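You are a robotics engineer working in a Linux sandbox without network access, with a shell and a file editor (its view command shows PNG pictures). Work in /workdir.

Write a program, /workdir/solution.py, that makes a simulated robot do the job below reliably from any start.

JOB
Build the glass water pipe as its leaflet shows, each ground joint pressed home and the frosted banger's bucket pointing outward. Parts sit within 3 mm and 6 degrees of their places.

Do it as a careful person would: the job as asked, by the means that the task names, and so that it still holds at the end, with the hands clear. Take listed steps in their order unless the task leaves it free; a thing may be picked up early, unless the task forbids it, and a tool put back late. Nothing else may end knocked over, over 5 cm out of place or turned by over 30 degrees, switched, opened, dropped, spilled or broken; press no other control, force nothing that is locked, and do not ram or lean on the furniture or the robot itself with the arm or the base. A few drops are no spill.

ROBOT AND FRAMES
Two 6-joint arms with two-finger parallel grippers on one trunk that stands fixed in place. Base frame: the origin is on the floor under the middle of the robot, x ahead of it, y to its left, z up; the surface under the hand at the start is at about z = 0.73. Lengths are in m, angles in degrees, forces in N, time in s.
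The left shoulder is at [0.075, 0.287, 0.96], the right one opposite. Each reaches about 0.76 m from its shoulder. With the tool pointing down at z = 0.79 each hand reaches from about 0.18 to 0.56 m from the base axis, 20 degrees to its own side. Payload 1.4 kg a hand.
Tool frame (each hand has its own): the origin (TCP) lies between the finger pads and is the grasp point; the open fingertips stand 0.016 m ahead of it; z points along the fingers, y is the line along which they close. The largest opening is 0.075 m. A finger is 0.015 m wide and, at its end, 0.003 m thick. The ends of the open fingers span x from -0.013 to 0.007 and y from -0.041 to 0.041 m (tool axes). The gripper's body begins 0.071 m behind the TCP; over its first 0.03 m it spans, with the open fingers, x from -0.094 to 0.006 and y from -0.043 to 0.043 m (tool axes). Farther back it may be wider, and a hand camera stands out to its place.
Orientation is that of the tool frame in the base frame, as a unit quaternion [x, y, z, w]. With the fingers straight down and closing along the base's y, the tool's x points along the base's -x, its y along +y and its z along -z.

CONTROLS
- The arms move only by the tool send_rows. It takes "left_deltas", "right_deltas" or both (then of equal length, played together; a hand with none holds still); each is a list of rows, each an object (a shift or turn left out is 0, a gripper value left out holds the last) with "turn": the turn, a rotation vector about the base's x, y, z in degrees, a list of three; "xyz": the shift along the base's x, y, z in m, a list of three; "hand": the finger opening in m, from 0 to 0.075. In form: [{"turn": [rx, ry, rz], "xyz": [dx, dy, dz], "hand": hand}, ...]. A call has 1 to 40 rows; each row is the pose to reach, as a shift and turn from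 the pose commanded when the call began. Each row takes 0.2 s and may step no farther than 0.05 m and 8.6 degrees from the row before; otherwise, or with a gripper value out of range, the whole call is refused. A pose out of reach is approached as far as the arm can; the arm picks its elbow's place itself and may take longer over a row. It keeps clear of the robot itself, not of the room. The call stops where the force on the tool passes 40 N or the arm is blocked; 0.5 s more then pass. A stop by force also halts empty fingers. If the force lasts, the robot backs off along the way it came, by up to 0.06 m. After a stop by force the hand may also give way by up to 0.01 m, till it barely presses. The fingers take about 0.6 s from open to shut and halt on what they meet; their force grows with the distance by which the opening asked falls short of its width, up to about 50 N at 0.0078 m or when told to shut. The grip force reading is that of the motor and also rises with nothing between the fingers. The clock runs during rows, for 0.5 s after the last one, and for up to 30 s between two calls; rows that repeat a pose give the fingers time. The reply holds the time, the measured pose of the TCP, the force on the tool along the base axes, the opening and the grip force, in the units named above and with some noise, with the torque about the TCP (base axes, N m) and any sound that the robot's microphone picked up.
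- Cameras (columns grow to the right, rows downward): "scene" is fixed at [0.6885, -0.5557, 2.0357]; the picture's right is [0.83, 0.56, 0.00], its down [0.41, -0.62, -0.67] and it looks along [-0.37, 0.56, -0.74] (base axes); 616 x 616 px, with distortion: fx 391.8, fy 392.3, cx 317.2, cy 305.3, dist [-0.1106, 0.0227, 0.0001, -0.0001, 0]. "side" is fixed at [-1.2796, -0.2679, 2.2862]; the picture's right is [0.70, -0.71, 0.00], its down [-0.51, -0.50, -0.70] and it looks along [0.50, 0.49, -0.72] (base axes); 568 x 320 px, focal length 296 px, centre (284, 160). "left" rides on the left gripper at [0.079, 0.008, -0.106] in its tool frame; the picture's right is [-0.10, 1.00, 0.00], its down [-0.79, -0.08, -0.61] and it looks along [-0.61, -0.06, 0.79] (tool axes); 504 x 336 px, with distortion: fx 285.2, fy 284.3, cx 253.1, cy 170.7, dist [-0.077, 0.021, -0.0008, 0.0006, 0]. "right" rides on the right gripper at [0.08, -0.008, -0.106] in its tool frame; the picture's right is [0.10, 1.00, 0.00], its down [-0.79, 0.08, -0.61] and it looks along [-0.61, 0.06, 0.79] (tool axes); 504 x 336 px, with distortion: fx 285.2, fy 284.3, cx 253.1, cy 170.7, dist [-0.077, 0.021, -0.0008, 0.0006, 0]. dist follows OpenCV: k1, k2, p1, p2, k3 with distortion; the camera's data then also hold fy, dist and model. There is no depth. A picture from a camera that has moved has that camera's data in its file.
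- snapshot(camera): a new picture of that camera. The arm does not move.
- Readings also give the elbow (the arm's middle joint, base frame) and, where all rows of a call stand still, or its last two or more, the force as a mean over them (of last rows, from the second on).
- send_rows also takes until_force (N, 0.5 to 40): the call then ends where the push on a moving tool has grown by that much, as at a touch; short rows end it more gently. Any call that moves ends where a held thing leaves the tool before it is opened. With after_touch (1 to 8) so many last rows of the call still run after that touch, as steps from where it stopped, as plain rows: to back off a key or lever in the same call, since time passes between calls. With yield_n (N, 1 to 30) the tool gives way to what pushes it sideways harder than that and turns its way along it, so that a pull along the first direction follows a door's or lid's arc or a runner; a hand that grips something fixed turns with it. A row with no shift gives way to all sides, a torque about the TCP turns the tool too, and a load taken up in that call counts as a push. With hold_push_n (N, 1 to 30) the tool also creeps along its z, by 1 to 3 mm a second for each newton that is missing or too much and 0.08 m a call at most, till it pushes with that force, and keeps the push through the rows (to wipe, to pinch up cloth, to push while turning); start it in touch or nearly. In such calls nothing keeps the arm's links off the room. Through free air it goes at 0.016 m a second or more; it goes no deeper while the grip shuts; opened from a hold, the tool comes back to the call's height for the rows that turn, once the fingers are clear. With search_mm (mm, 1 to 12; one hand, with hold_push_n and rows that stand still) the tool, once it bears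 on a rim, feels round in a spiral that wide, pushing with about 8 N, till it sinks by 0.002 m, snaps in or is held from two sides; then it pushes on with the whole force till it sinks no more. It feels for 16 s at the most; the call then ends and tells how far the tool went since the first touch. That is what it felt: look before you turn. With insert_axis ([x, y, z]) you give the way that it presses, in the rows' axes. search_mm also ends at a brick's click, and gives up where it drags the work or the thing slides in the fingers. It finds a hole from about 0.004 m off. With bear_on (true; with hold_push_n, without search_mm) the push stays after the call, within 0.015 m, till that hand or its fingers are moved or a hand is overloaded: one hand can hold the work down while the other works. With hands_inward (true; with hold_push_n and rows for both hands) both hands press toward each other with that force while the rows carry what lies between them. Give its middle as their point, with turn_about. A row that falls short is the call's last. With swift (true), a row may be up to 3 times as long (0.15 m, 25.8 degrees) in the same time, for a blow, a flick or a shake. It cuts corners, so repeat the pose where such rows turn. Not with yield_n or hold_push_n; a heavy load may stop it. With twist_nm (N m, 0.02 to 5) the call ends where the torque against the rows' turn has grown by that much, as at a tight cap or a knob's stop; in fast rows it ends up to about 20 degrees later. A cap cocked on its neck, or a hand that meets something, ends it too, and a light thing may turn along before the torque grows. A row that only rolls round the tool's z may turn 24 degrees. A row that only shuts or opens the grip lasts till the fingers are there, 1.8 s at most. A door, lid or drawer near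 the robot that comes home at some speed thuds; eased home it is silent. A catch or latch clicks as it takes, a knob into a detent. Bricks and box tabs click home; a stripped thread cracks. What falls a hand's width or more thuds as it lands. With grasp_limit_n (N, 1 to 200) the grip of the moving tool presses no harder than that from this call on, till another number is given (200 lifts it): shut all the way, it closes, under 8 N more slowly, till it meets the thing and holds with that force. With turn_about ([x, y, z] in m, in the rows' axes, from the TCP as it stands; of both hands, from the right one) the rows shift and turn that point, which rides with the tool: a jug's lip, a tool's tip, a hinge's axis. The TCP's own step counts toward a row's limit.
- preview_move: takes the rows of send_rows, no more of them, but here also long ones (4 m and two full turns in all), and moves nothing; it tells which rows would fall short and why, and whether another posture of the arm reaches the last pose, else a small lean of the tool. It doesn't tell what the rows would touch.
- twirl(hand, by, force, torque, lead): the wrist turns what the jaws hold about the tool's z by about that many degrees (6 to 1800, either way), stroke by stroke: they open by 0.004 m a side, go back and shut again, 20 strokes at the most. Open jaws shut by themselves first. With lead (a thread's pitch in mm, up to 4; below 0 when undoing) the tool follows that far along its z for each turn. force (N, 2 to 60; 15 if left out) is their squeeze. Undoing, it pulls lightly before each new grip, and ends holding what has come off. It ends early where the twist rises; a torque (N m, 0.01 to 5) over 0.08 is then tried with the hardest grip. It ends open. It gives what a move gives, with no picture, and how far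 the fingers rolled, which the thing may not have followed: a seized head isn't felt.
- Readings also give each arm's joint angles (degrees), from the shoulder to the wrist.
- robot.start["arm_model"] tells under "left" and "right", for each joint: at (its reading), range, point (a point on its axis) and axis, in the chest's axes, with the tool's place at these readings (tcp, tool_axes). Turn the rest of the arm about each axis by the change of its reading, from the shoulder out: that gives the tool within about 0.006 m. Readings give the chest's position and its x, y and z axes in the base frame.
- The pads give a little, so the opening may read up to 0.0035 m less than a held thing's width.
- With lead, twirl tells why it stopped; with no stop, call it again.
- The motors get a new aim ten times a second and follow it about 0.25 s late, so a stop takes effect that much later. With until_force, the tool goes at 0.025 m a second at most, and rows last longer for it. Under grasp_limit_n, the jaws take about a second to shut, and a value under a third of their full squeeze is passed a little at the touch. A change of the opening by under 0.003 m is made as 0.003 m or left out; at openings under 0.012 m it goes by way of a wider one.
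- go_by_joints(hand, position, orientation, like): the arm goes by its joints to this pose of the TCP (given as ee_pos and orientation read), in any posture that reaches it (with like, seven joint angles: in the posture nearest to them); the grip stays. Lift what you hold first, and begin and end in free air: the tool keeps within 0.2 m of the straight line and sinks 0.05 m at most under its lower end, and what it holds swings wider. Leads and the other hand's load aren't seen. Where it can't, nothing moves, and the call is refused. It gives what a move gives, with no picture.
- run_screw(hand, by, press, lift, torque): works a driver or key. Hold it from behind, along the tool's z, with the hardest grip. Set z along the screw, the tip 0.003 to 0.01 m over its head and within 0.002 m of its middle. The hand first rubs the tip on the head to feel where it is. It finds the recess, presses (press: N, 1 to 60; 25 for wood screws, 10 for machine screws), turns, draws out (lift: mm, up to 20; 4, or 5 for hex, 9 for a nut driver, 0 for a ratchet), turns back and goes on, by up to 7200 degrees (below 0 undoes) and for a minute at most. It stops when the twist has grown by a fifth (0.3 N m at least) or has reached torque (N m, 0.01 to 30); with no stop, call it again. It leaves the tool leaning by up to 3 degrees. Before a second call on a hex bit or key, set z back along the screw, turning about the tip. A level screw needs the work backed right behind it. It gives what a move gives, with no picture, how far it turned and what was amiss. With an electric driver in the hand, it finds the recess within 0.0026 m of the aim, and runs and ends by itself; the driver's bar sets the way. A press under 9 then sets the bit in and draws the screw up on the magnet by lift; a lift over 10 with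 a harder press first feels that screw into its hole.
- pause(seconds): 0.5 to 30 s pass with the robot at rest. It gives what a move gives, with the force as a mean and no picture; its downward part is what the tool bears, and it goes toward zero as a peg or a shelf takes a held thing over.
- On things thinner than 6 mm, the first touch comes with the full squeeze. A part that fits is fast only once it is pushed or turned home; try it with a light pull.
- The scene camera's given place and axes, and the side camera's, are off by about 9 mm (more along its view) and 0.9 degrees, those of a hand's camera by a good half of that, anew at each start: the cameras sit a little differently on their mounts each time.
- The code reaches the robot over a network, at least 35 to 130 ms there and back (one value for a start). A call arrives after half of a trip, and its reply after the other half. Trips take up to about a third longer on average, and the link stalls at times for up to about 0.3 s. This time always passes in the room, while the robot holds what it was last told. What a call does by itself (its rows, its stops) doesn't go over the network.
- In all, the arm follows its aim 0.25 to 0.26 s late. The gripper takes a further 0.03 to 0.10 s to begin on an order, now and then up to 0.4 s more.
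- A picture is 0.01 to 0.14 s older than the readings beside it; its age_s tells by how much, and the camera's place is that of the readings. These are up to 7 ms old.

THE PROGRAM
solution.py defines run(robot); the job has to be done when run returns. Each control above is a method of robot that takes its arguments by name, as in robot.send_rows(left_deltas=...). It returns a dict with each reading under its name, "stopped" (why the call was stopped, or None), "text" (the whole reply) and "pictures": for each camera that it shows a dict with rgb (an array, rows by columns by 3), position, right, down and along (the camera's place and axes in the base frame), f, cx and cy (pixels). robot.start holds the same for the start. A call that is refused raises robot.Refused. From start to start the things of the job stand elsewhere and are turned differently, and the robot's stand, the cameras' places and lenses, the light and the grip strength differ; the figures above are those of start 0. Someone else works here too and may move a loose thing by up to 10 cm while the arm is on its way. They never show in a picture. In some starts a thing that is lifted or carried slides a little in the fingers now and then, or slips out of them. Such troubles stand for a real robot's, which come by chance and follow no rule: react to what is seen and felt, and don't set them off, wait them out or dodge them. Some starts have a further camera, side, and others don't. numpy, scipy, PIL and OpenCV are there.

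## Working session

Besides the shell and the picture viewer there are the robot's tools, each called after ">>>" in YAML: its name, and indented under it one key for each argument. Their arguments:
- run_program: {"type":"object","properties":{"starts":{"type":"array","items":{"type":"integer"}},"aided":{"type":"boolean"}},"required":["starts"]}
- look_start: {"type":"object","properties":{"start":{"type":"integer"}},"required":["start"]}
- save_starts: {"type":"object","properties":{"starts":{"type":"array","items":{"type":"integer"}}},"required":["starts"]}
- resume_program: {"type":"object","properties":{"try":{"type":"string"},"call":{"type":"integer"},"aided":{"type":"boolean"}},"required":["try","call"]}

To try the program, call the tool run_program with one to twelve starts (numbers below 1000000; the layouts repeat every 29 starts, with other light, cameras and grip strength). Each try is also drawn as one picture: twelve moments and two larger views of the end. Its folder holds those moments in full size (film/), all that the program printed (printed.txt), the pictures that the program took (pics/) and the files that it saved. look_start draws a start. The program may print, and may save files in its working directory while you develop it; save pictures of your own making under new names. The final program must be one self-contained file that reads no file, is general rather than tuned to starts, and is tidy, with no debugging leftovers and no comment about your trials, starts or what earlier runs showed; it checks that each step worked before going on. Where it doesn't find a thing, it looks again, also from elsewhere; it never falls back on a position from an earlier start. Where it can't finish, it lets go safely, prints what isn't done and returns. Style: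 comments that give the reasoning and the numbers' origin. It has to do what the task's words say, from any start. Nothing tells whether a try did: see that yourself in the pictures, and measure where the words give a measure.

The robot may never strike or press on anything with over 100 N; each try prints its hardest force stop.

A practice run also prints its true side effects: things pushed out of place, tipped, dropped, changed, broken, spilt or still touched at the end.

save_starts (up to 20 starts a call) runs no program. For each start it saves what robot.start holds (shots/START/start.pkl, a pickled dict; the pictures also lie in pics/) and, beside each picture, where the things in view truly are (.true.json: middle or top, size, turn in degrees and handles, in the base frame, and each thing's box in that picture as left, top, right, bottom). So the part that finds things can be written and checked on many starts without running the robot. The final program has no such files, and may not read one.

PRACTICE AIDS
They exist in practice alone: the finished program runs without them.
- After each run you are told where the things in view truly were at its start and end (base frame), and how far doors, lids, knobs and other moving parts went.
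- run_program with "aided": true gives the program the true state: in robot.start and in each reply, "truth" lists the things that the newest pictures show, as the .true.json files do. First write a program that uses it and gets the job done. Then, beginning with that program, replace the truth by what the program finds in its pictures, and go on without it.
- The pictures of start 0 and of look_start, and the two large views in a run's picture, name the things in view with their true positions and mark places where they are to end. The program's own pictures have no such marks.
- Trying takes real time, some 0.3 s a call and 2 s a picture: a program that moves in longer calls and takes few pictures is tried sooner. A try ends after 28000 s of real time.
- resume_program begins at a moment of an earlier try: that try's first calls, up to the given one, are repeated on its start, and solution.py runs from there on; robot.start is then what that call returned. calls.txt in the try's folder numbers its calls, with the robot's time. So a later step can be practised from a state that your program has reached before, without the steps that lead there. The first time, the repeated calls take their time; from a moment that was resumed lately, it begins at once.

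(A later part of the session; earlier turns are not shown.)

```bash
cd /workdir; cat $(ls -d runs/* | tail -1)/printed.txt
```

```text
arr cmd [0. 0. 0.] got [-3.   2.9  0.2] rot [-0.   0.3 -0.1] dq [ 0.2  0.6 -0.7 -0.2  0.4  0.2] F [-1.6, 0.1, -0.7]
pause cmd [0. 0. 0.] got [-3.   2.7  0.2] rot [-0.   0.3 -0.1] dq [ 0.2  0.6 -0.7 -0.2  0.4  0.2] F [-1.9, 1.0, 0.1]
pause cmd [0. 0. 0.] got [-3.   2.7  0.3] rot [-0.   0.3 -0.1] dq [ 0.2  0.6 -0.7 -0.2  0.4  0.2] F [-2.2, 1.2, -0.3]
pause cmd [0. 0. 0.] got [-3.   2.6  0.3] rot [-0.   0.3 -0.1] dq [ 0.2  0.6 -0.7 -0.2  0.4  0.2] F [-2.0, 0.7, -1.2]
step cmd [1. 0. 0.] got [-0.5  1.2 -0.4] rot [-0.   0.3 -0.1] dq [ 0.2  0.1 -0.3 -0.1  0.3  0.2] F [-1.2, 2.5, -0.6]
step cmd [2. 0. 0.] got [0.5 0.5 0. ] rot [-0.2  0.1 -0.2] dq [ 0.1  0.2 -0.2 -0.   0.3  0.1] F [-1.5, 1.3, -0.6]
step cmd [3. 0. 0.] got [2.2 0.1 0.4] rot [-0.2  0.1 -0.1] dq [ 0.   0.2 -0.1 -0.2  0.3  0. ] F [-4.3, 2.7, -1.7]
step cmd [4. 0. 0.] got [ 3.5 -0.1  0.6] rot [-0.1  0.1 -0. ] dq [ 0.1  0.1  0.  -0.2  0.2 -0. ] F [-2.2, 1.1, 0.0]
step cmd [6. 0. 0.] got [ 5.7  0.2 -0.3] rot [-0.2  0.2  0. ] dq [ 0.1  0.  -0.  -0.   0.2 -0.1] F [-5.4, 1.9, 0.0]
step cmd [4. 0. 0.] got [ 5.1 -1.   0. ] rot [-0.1  0.1 -0.1] dq [-0.  -0.3  0.5 -0.2  0.2 -0. ] F [0.8, 0.5, -0.3]
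step cmd [3. 0. 0.] got [ 4.6 -0.7 -0.5] rot [-0.1  0.2 -0. ] dq [ 0.  -0.5  0.7 -0.3  0.3  0. ] F [0.5, -0.6, 0.5]
step cmd [2. 0. 0.] got [ 3.9 -1.  -1. ] rot [-0.   0.2 -0.1] dq [ 0.1 -0.6  0.8 -0.4  0.3  0.1] F [1.6, -1.0, 0.3]
step cmd [1. 0. 0.] got [ 2.6 -0.6 -1.6] rot [ 0.   0.4 -0.1] dq [ 0.1 -0.7  0.8 -0.4  0.3  0.1] F [2.9, -1.2, 0.8]
step cmd [0. 0. 0.] got [ 1.4 -0.1 -2.1] rot [ 0.   0.6 -0.1] dq [ 0.2 -0.8  0.8 -0.5  0.4  0.1] F [1.3, -0.7, 0.6]
step cmd [-2.  0.  0.] got [-1.1  0.4 -1.2] rot [ 0.1  0.7 -0.1] dq [ 0.2 -0.7  0.7 -0.7  0.3  0.1] F [1.9, -0.4, 0.2]
step cmd [0. 0. 0.] got [-0.8  0.9 -1.4] rot [ 0.1  0.6 -0. ] dq [ 0.1 -0.3  0.3 -0.5  0.3  0. ] F [-3.0, 1.0, -0.6]
step cmd [0. 1. 0.] got [-0.4  2.  -1.2] rot [-0.   0.6  0.1] dq [ 0.2 -0.4  0.4 -0.5  0.3 -0. ] F [0.4, -1.5, -1.0]
step cmd [0. 2. 0.] got [-0.7  1.5 -1.4] rot [ 0.   0.6 -0. ] dq [-0.  -0.5  0.5 -0.6  0.1 -0.1] F [0.0, 0.3, -0.2]
step cmd [0. 3. 0.] got [-0.3  2.4 -1.3] rot [ 0.   0.6 -0. ] dq [-0.  -0.6  0.6 -0.6  0.2 -0.1] F [1.0, -1.2, 0.0]
step cmd [0. 4. 0.] got [ 0.3  3.1 -1.3] rot [0.1 0.5 0. ] dq [-0.1 -0.7  0.7 -0.7  0.1 -0.1] F [2.3, -0.8, -0.7]
step cmd [0. 6. 0.] got [ 0.3  5.1 -1.1] rot [0.1 0.5 0. ] dq [-0.1 -0.5  0.8 -0.7 -0.  -0.2] F [1.8, -1.7, 1.1]
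step cmd [0. 4. 0.] got [-0.1  4.1 -1.2] rot [0.2 0.5 0. ] dq [ 0.  -0.5  0.5 -0.7  0.  -0. ] F [1.5, 0.1, 0.9]
step cmd [0. 3. 0.] got [-0.3  3.6 -1.2] rot [0.2 0.5 0. ] dq [ 0.1 -0.4  0.4 -0.6  0.1  0.1] F [-1.1, 0.3, -0.7]
step cmd [0. 2. 0.] got [-0.9  2.8 -1.4] rot [ 0.2  0.4 -0.1] dq [ 0.1 -0.3  0.3 -0.5  0.1  0.1] F [-2.2, 1.0, 0.0]
step cmd [0. 1. 0.] got [-1.1  2.3 -1.3] rot [0.1 0.4 0. ] dq [ 0.1 -0.2  0.1 -0.4  0.2  0.1] F [-0.5, 0.7, 0.5]
step cmd [0. 0. 0.] got [-1.4  1.7 -1.2] rot [ 0.   0.6 -0.1] dq [ 0.1 -0.1 -0.  -0.4  0.3  0.1] F [-0.2, 0.7, 0.4]
step cmd [ 0. -2.  0.] got [-0.9 -1.   0.7] rot [-0.   0.2 -0.1] dq [ 0.2  0.1  0.1 -0.4  0.3  0.1] F [-2.2, 0.8, -0.1]
step cmd [0. 0. 0.] got [-0.3 -0.3  0.8] rot [-0.1  0.2 -0. ] dq [ 0.  -0.1  0.4 -0.5  0.2  0. ] F [0.4, 0.3, 0.0]
step cmd [0. 0. 1.] got [-0.5 -0.2  0.8] rot [-0.   0.3 -0. ] dq [ 0.  -0.1  0.2 -0.4  0.2 -0.1] F [-0.6, -0.6, 0.0]
step cmd [0. 0. 2.] got [-1.   0.2  0.7] rot [-0.   0.5 -0. ] dq [ 0.  -0.2  0.1 -0.3  0.2 -0.1] F [0.1, 0.6, -1.0]
step cmd [0. 0. 3.] got [-0.9  0.1  0.7] rot [-0.   0.5 -0. ] dq [ 0.  -0.3 -0.1 -0.1  0.2 -0.1] F [-0.2, -0.2, -0.7]
step cmd [0. 0. 4.] got [0.  1.2 2.2] rot [0.1 0.4 0.1] dq [ 0.2 -0.3  0.1 -0.3  0.3  0. ] F [-1.9, 1.2, -1.6]
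step cmd [0. 0. 6.] got [-1.1  1.5  2.7] rot [0.1 0.7 0.1] dq [ 0.2 -0.3 -0.2 -0.   0.3  0. ] F [3.9, -1.8, -0.5]
step cmd [0. 0. 4.] got [-1.4  0.7  2.1] rot [ 0.1  0.6 -0. ] dq [ 0.  -0.2  0.1 -0.5  0.2  0. ] F [0.5, -0.2, -0.1]
step cmd [0. 0. 3.] got [-1.1 -0.2  2.3] rot [ 0.   0.6 -0.1] dq [ 0.  -0.2  0.2 -0.6  0.2 -0.1] F [-2.4, 2.3, -0.5]
step cmd [0. 0. 2.] got [-0.4  0.2  2.5] rot [-0.   0.5 -0. ] dq [ 0.  -0.1  0.4 -0.7  0.2  0. ] F [-0.7, 0.1, 1.2]
step cmd [0. 0. 1.] got [0.1 0.  2.6] rot [-0.   0.3 -0. ] dq [ 0.  -0.   0.5 -0.7  0.2  0. ] F [1.0, -0.6, 0.2]
step cmd [0. 0. 0.] got [ 0.  -0.3  2.2] rot [-0.1  0.2 -0. ] dq [ 0.   0.   0.6 -0.8  0.2 -0.1] F [0.7, 0.0, 0.3]
step cmd [ 0.  0. -2.] got [0.  0.2 0.2] rot [-0.1  0.2 -0. ] dq [ 0.1  0.1  0.4 -0.6  0.2 -0.1] F [-0.6, 0.6, -1.4]
step cmd [0. 0. 0.] got [-0.4 -0.2  0.3] rot [-0.1  0.2 -0. ] dq [ 0.   0.   0.1 -0.3  0.2  0. ] F [-1.4, 0.7, -0.1]
up cmd [ 0.  0. 30.] got [-0.6  0.3 25.8] rot [ 0.1  0.6 -0. ] dq [ 0.  -0.5 -0.  -0.   0.2  0. ] F [0.0, 0.8, -1.7]
slow cmd [0. 0. 0.] got [ 0.8 -0.8  3.3] rot [-0.1  0.1 -0. ] dq [ 0.   0.   0.8 -0.7  0.2  0. ] F [0.0, -0.4, -0.3]
pause cmd [0. 0. 0.] got [ 0.7 -0.7  3.3] rot [-0.1  0.1 -0. ] dq [ 0.   0.   0.8 -0.7  0.2  0. ] F [-0.2, 0.2, 0.8]
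up cmd [ 0.  0. 30.] got [-0.7  0.1 24.1] rot [ 0.2  0.8 -0.1] dq [ 0.  -0.7 -0.  -0.   0.2  0. ] F [0.1, 0.9, -1.2]
hold cmd [0. 0. 0.] got [ 0.8 -0.6  3.4] rot [-0.2 -0.1 -0. ] dq [ 0.   0.1  0.6 -0.5  0.2  0. ] F [0.1, 0.0, 1.2]
up cmd [ 0.  0. 30.] got [-2.7  0.6 23.4] rot [ 0.2  1.  -0.1] dq [-0.1 -0.4 -0.5  0.1  0.2  0. ] F [-2.7, 1.9, -1.5]
slow cmd [0. 0. 0.] got [ 0.9 -1.4  3.5] rot [-0.2  0.  -0. ] dq [-0.1  0.   0.7 -0.6  0.2  0. ] F [2.9, -0.6, 0.6]
pause cmd [0. 0. 0.] got [ 0.8 -0.2  2.8] rot [-0.1  0.1 -0. ] dq [ 0.1  0.   0.6 -0.6  0.2  0. ] F [0.1, -0.8, 0.4]
up cmd [ 0.  0. 30.] got [-0.7  0.6 25.1] rot [0.2 0.8 0. ] dq [ 0.1 -0.6 -0.  -0.1  0.2  0. ] F [-0.9, 0.7, -1.6]
hold cmd [0. 0. 0.] got [0.6 0.6 5.4] rot [-0.2 -0.1 -0. ] dq [ 0.1  0.4  0.6 -0.8  0.2  0. ] F [0.2, -0.7, 0.3]
```

```bash
cd /workdir; cat > t7.py <<'E'
from geo0 import *
from mont import mont
S=pickle.load(open('s10.pkl','rb'))
r1=Tz(-85+.444+90,(.4771,.2675,.73));r2=Tz(-88+.384+90,(.5106,-.2338,.73));b=Tz(0,(.498,.02,.73))
def rect(p,T,z0,z1,w=.03,k=6000):
    C=ap(inv(T),p['T'][:3,3]);D=np.hypot(*C[:2]);a=np.arctan2(C[1],C[0])
    r,z=np.meshgrid(np.arange(-w,w,1/k),np.arange(z1,z0,-1/k));t=a+np.arccos(np.clip(r/D,-1,1))
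    X=np.stack([r*np.cos(t),r*np.sin(t),z],-1);im=cv2.remap(p['rgb'][...,::-1].copy(),*np.moveaxis(proj(p,ap(inv(p['T'])@T,X)).astype('f'),-1,0),cv2.INTER_CUBIC)
    im=(255*(im/255.)**.75).astype('u1')
    for zz in np.arange(np.ceil(z0*100),z1*100):
        y=int(round((z1-zz/100)*k));cv2.putText(im,str(int(zz*10)),(0,y),0,.4,(255,255,0));
        for x in np.arange(-w,w,.005): cv2.circle(im,(int(round((x+w)*k)),y),1,(255,255,0),-1)
    return im
if __name__=='__main__':
    L=[(r1,(.062,.068),8),(r1,(.062,0),7),(r1,(.062,-.068),14),(r1,(0,-.068),8),(r1,(0,0),7),(r1,(-.062,0),7),(r1,(-.062,-.068),7),(b,(0,0),14),(b,(0,.08),31),(r2,(.062,-.068),24),(r2,(.062,0),24),(r2,(.062,.068),24),(r2,(-.062,.068),25),(r2,(-.062,0),24),(r2,(0,.068),25),(r2,(0,.068-.046),25),(b,(0,0),30),(b,(0,-.08),13)]
    mont([rect(S[i],T@T4(p=(*o,0)),0.005,.11,.034,4000) for T,o,i in L[:14]],7)
E
python3 t7.py
```

```text
(no output)
```

View /tmp/a.png

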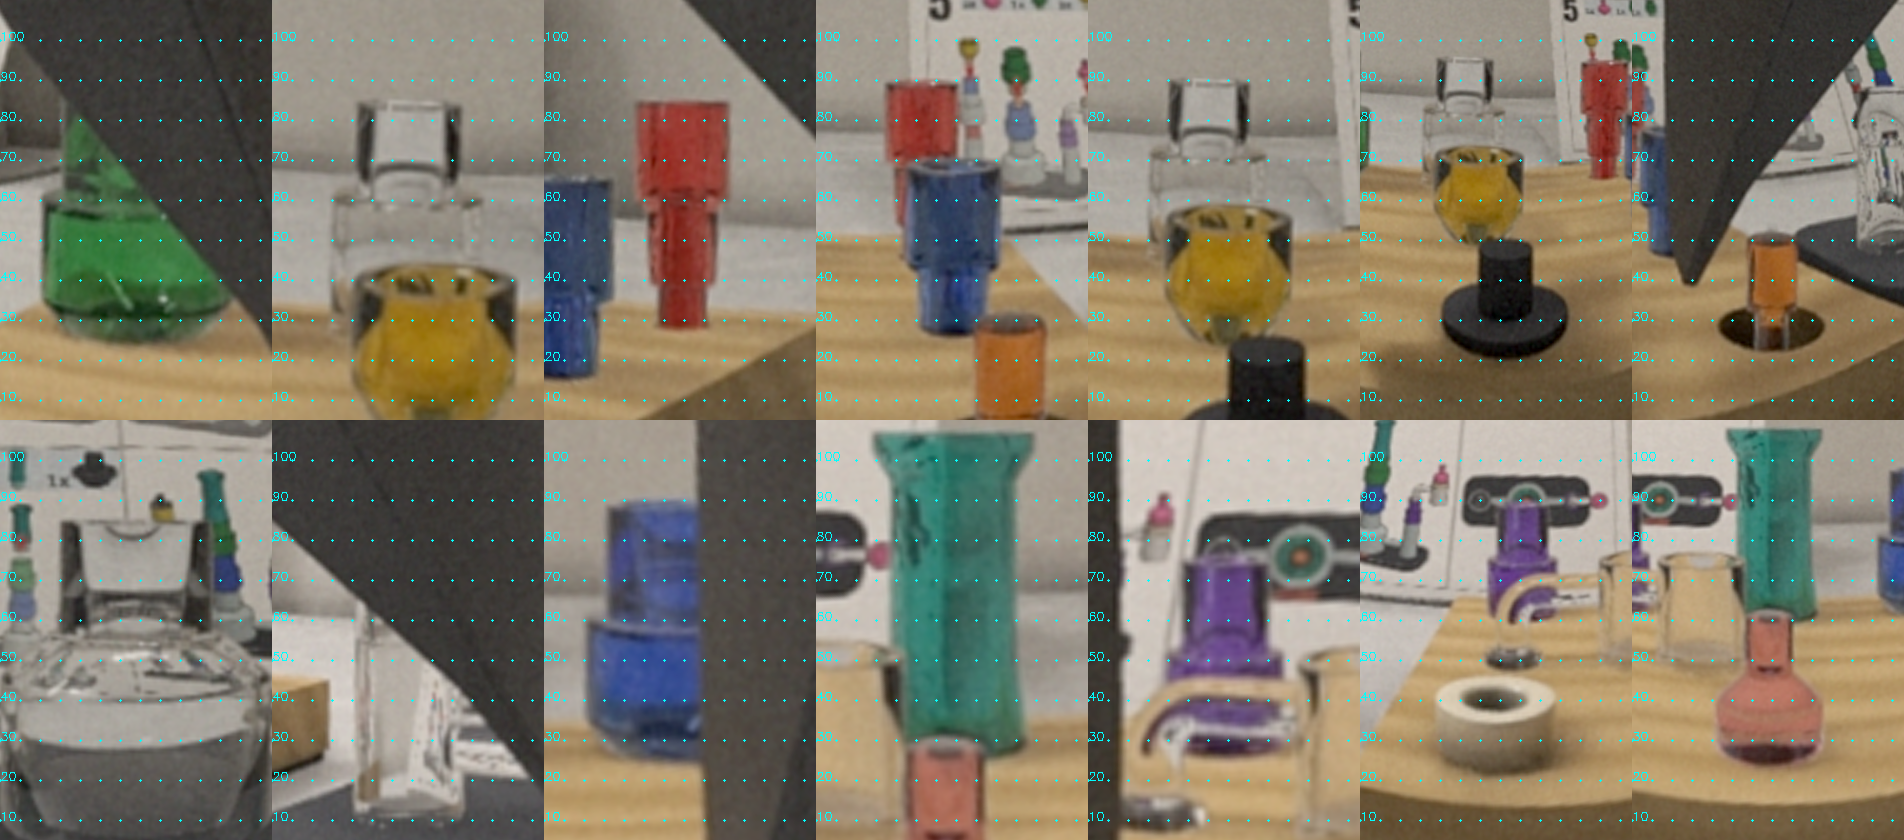

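```bash
cd /workdir; mkdir -p src; python3 - <<'E'
from geo0 import *
from kin import fk
for h in('left','right'):
    L=[]
    for s in range(29):
        st=pickle.load(open(f'shots/{s}/start.pkl','rb'))
        L.append(inv(T4(R.from_quat(st[h+'_orientation']).as_matrix(),st[h+'_ee_pos']))@campose(st['pictures'][h]))
    V=np.array([lg(t) for t in L]);print(h,V.mean(0),V.std(0))
print({tuple(np.round(pickle.load(open(f'shots/{s}/start.pkl','rb'))['chest position'],3)) for s in range(29)})
print({tuple(pickle.load(open(f'shots/{s}/start.pkl','rb'))['pictures']['left']['dist']) for s in range(29)})
for s in range(29):
    st=pickle.load(open(f'shots/{s}/start.pkl','rb'));print(s,np.round(st['left_ee_pos'],2),np.round(st['right_ee_pos'],2),st['left_opening'],np.round(st['pictures']['scene']['position'],1),'side' in st['pictures'],end=' | ' if s%2==0 else '\n')
E
cat > src/10_math.py <<'E'
# ----------------------------------------------------------------------------- rigid motions

UP = np.array([0.0, 0.0, 1.0])
MM = 1e-3
DEG = np.pi / 180


def unit(v):
    return v / (np.linalg.norm(v, axis=-1, keepdims=True) + 1e-12)


def skew(v):
    return np.array([[0, -v[2], v[1]], [v[2], 0, -v[0]], [-v[1], v[0], 0]])


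def turn(rotvec):
    """Rotation matrix of a rotation vector in radians."""
    angle = np.linalg.norm(rotvec)
    k = skew(np.asarray(rotvec) / max(angle, 1e-12))
    return np.eye(3) + np.sin(angle) * k + (1 - np.cos(angle)) * k @ k


def rotvec_of(matrix):
    return Rotation.from_matrix(matrix).as_rotvec()


def frame(place=(0, 0, 0), axes=None):
    pose = np.eye(4)
    pose[:3, 3] = place
    if axes is not None:
        pose[:3, :3] = axes
    return pose


def upright(place, yaw=0.0):
    return frame(place, turn(UP * yaw))


def shifted(pose, by):
    return frame(pose[:3, 3] + by, pose[:3, :3])


def inverse(pose):
    return frame(-pose[:3, :3].T @ pose[:3, 3], pose[:3, :3].T)


def carry(pose, points):
    return np.asarray(points) @ pose[:3, :3].T + pose[:3, 3]


def nudge(step):
    """The small motion with this shift and rotation vector."""
    return frame(step[:3], turn(step[3:]))


def adjoint(pose):
    """Maps a small motion in a frame's own axes to the same motion about the world's origin."""
    out = np.zeros((6, 6))
    out[:3, :3] = out[3:, 3:] = pose[:3, :3]
    out[:3, 3:] = skew(pose[:3, 3]) @ pose[:3, :3]
    return out


def blend(a, b, share):
    """The pose that lies this share of the straight way from a to b."""
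    return frame(a[:3, 3] + share * (b - a)[:3, 3], turn(share * rotvec_of(b[:3, :3] @ a[:3, :3].T)) @ a[:3, :3])


def apart(a, b):
    """Distance and angle between two poses."""
    cosine = (np.trace(a[:3, :3].T @ b[:3, :3]) - 1) / 2
    return np.linalg.norm((a - b)[:3, 3]), np.arccos(np.clip(cosine, -1, 1))


def swing(a, b):
    """The shortest rotation that takes direction a to direction b."""
    axis = np.cross(a, b)
    if np.linalg.norm(axis) < 1e-9:
        axis = np.cross(a, [0.36, 0.48, 0.8]) * 1e-9
    return turn(unit(axis * 1e6) * np.arctan2(np.linalg.norm(axis), a @ b))


def heading(v):
    return np.arctan2(v[1], v[0])


def wrapped(angle):
    return (angle + np.pi) % (2 * np.pi) - np.pi


def tool_axes(yaw, pitch):
    """Fingers closing level, pointing along this heading, pitched this far forward of straight down."""
    return turn(UP * yaw) @ turn([0, np.pi - pitch, 0])


E
cat > src/20_kin.py <<'E'
# ----------------------------------------------------------------------------- the arms

# Joint ranges and link lengths are those of robot.start["arm_model"], turned back to zero angles.
JOINT_LOW = np.array([-148, -88, 2, -88, 2, -118]) * DEG
JOINT_HIGH = np.array([173, 118, 175, 88, 178, 118]) * DEG
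ELBOW_STRAIGHT = np.arctan2(0.06, 0.245)
UPPER_ARM, FOREARM, WRIST_LINK, TOOL_LENGTH, TOOL_OFFSET = 0.264, np.hypot(0.06, 0.245), 0.074, 0.1663, 0.044
SHOULDER_Z = 0.96


def forward(side, q):
    """Tool pose, and a point on each joint's axis with its direction. side is 1 (left) or -1 (right)."""
    points = np.array([[0.06, 0.3 * side, 0], [0.08, 0.3 * side, 0], [0.08, 0.3 * side, 0.264],
                       [0.02, 0.3 * side, 0.509], [0.02, 0.3 * side, 0.583], [0.02, 0.2647 * side, 0.583]])
    axes = np.array([[0, 0, -side], [0, 1, 0], [0, 1, 0], [0, 1, 0], [-side, 0, 0], [0, 1, 0]], float)
    moved = frame((0, 0, SHOULDER_Z))
    for j in range(6):
        points[j], axes[j] = carry(moved, points[j]), moved[:3, :3] @ axes[j]
        about = turn(axes[j] * q[j])
        moved = frame(points[j] - about @ points[j], about) @ moved
    tool = frame((0.064, 0.1337 * side, 0.583), [[1, 0, 0], [0, 0, -side], [0, side, 0]])
    return moved @ tool, points, axes


def joints_for(side, pose):
    """Joint angles, elbow up, for a tool pose; out of reach the elbow comes out overstretched."""
    x, z = pose[:3, 0], pose[:3, 2]
    wrist = pose[:3, 3] - TOOL_OFFSET * x - TOOL_LENGTH * z - (0.06, 0.3 * side, SHOULDER_Z)
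    yaw = heading(wrist)
    out, across = np.array([np.cos(yaw), np.sin(yaw), 0]), np.array([-np.sin(yaw), np.cos(yaw), 0])
    lean = np.arctan2(z @ out, z[2]) % (2 * np.pi)
    reach, rise = wrist @ out - WRIST_LINK * np.sin(lean) - 0.02, wrist[2] - WRIST_LINK * np.cos(lean)
    cosine = (reach ** 2 + rise ** 2 - UPPER_ARM ** 2 - FOREARM ** 2) / (2 * UPPER_ARM * FOREARM)
    bend = np.arccos(max(cosine, -1)) if cosine <= 1 else 1 - cosine
    q2 = np.arctan2(reach, rise) - np.arctan2(FOREARM * np.sin(bend), UPPER_ARM + FOREARM * np.cos(bend))
    q3 = bend + ELBOW_STRAIGHT
    hinge = np.cos(lean) * out - np.sin(lean) * UP
    roll = np.arctan2(x @ skew(z) @ hinge, hinge @ x)
    return np.array([-side * yaw, q2, q3, lean - q2 - q3, np.arccos(np.clip(-side * z @ across, -1, 1)), -side * roll])


def reach_margin(side, pose):
    """How far, as an angle, the nearest joint is from its stop. The elbow counts half from straight,
    where a few degrees give next to no further reach."""
    q = joints_for(side, pose)
    return min((q - JOINT_LOW).min(), (JOINT_HIGH - q).min(), (q[2] - ELBOW_STRAIGHT) / 2 - 5 * DEG)


def gravity_torques(tool, points, axes):
    """Rough torque of the arm's own weight on each joint; only its course over the postures matters."""
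    middles = [(points[1] + points[2]) / 2, (points[2] + points[3]) / 2, points[4], points[5],
               carry(tool, (-0.04, 0, -0.1))]
    masses = np.array([1.3, 1.0, 0.45, 0.4, 0.7])
    moments = [masses[max(j - 1, 0):] @ (middles[max(j - 1, 0):] - points[j]) for j in range(6)]
    return 9.81 * (np.cross(moments, -UP) * axes).sum(1)


E
cat > src/00_head.py <<'E'
"""Builds the stacking glass water pipe."""
import cv2
import numpy as np
from scipy.spatial import ConvexHull
from scipy.spatial.transform import Rotation

E
cat src/00_head.py src/10_math.py src/20_kin.py > /tmp/k.py; cat >> /tmp/k.py <<'E'
for s,q in((1,[41.7,12.5,83.3,83.9,89.6,41.5]),(-1,[16.1,32.2,66.6,44.3,58.5,34.9])):
    T,P,A=forward(s,np.array(q)*DEG);print(T[:3,3],joints_for(s,T)/DEG,gravity_torques(T,P,A))
print(tool_axes(0,0.5))
E
python3 /tmp/k.py
```

```text
left [ 0.0794  0.0077 -0.107  -0.4967 -0.5474  1.6014] [0.0003 0.0003 0.0002 0.0013 0.0012 0.0008]
right [ 0.0797 -0.0077 -0.106  -0.5333 -0.484   1.4153] [0.0006 0.0006 0.0002 0.0008 0.0014 0.0009]
{(np.float64(-0.0), np.float64(-0.0), np.float64(0.96))}
{(np.float64(-0.077), np.float64(0.021), np.float64(-0.0008), np.float64(0.0006), np.float64(0.0))}
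0 [0.26 0.08 1.01] [ 0.26 -0.47  1.01] 0.0751 [ 0.7 -0.6  2. ] True | 1 [0.34 0.2  0.96] [ 0.34 -0.5   0.96] 0.0749 [-1.1  2.6  1.4] True
2 [0.28 0.44 0.98] [ 0.24 -0.49  0.96] 0.075 [-0.4  2.   2.1] True | 3 [0.34 0.2  0.98] [ 0.27 -0.46  1.  ] 0.0749 [-1.1  2.2  2.3] True
4 [0.27 0.46 0.98] [ 0.26 -0.47  0.98] 0.075 [-1.3  2.5  1.5] True | 5 [0.25 0.48 0.99] [ 0.27 -0.45  0.99] 0.075 [-1.1  2.5  1.8] True
6 [0.31 0.13 0.99] [ 0.35 -0.19  0.96] 0.075 [-1.2  1.6  2.3] True | 7 [0.31 0.12 1.  ] [ 0.3  -0.14  1.01] 0.0749 [ 0.  -0.   1.5] True
8 [0.25 0.48 0.96] [ 0.27 -0.45  0.98] 0.0751 [-1.4  2.4  1.7] True | 9 [0.26 0.46 1.  ] [ 0.26 -0.46  0.99] 0.075 [ 0.8 -0.5  2.1] True
10 [0.27 0.46 1.01] [ 0.26 -0.47  1.  ] 0.075 [0.  0.  1.5] True | 11 [0.32 0.1  0.98] [ 0.3  -0.15  1.  ] 0.0751 [0.  0.  1.5] True
12 [0.32 0.1  0.96] [ 0.32 -0.23  0.96] 0.0749 [-1.   1.8  2.1] True | 13 [0.29 0.17 1.02] [ 0.29 -0.43  0.98] 0.0749 [-0.7  2.4  1.4] True
14 [0.27 0.05 0.96] [ 0.34 -0.2   0.96] 0.0749 [0.8 1.4 2.1] True | 15 [0.26 0.47 1.  ] [ 0.27 -0.45  0.95] 0.0751 [ 0.9 -0.5  1.9] True
16 [0.31 0.55 0.96] [ 0.35 -0.5   0.95] 0.075 [0.9 1.8 2. ] True | 17 [0.31 0.12 0.96] [ 0.31 -0.13  0.96] 0.0749 [0.  0.  1.5] True
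18 [0.26 0.08 0.99] [ 0.35 -0.18  0.96] 0.0752 [-1.4  2.   1.6] True | 19 [0.29 0.16 0.98] [ 0.27 -0.05  0.96] 0.075 [ 0.8 -0.4  1.8] True
20 [0.35 0.17 0.96] [ 0.31 -0.13  0.96] 0.0751 [-0.9  2.2  1.9] True | 21 [0.3  0.14 1.01] [ 0.28 -0.44  0.96] 0.0751 [-1.2  2.6  1.3] True
22 [0.27 0.46 1.01] [ 0.26 -0.47  0.96] 0.0749 [-1.   2.1  1.8] True | 23 [0.28 0.44 1.  ] [ 0.34 -0.2   0.96] 0.0749 [-0.5  2.3  2.3] True
24 [0.33 0.08 0.96] [ 0.33 -0.21  0.98] 0.075 [-1.5  1.9  2.2] True | 25 [0.25 0.48 1.01] [ 0.28 -0.45  0.95] 0.0749 [0.8 0.  2.3] True
26 [0.28 0.18 1.  ] [ 0.29 -0.43  1.  ] 0.075 [0.  0.  1.5] True | 27 [0.3  0.41 0.98] [ 0.33 -0.21  0.96] 0.075 [ 0.7 -0.6  2. ] True
28 [0.31 0.14 0.96] [ 0.27 -0.45  1.  ] 0.075 [0.  0.  1.5] True | [0.26028013 0.08095417 1.01241453] [41.7 12.5 83.3 83.9 89.6 41.5] [ 0.00000000e+00  6.80595552e+00  5.01221482e+00 -1.15721200e-02
  2.23455651e-02 -2.38917702e-04]
[ 0.514939   -0.05590906  1.02149153] [16.1 32.2 66.6 44.3 58.5 34.9] [ 0.         10.42651845  6.01031271  0.95664253  0.25882523 -0.01884896]
[[-0.87758256  0.          0.47942554]
 [ 0.          1.          0.        ]
 [-0.47942554  0.         -0.87758256]]
```

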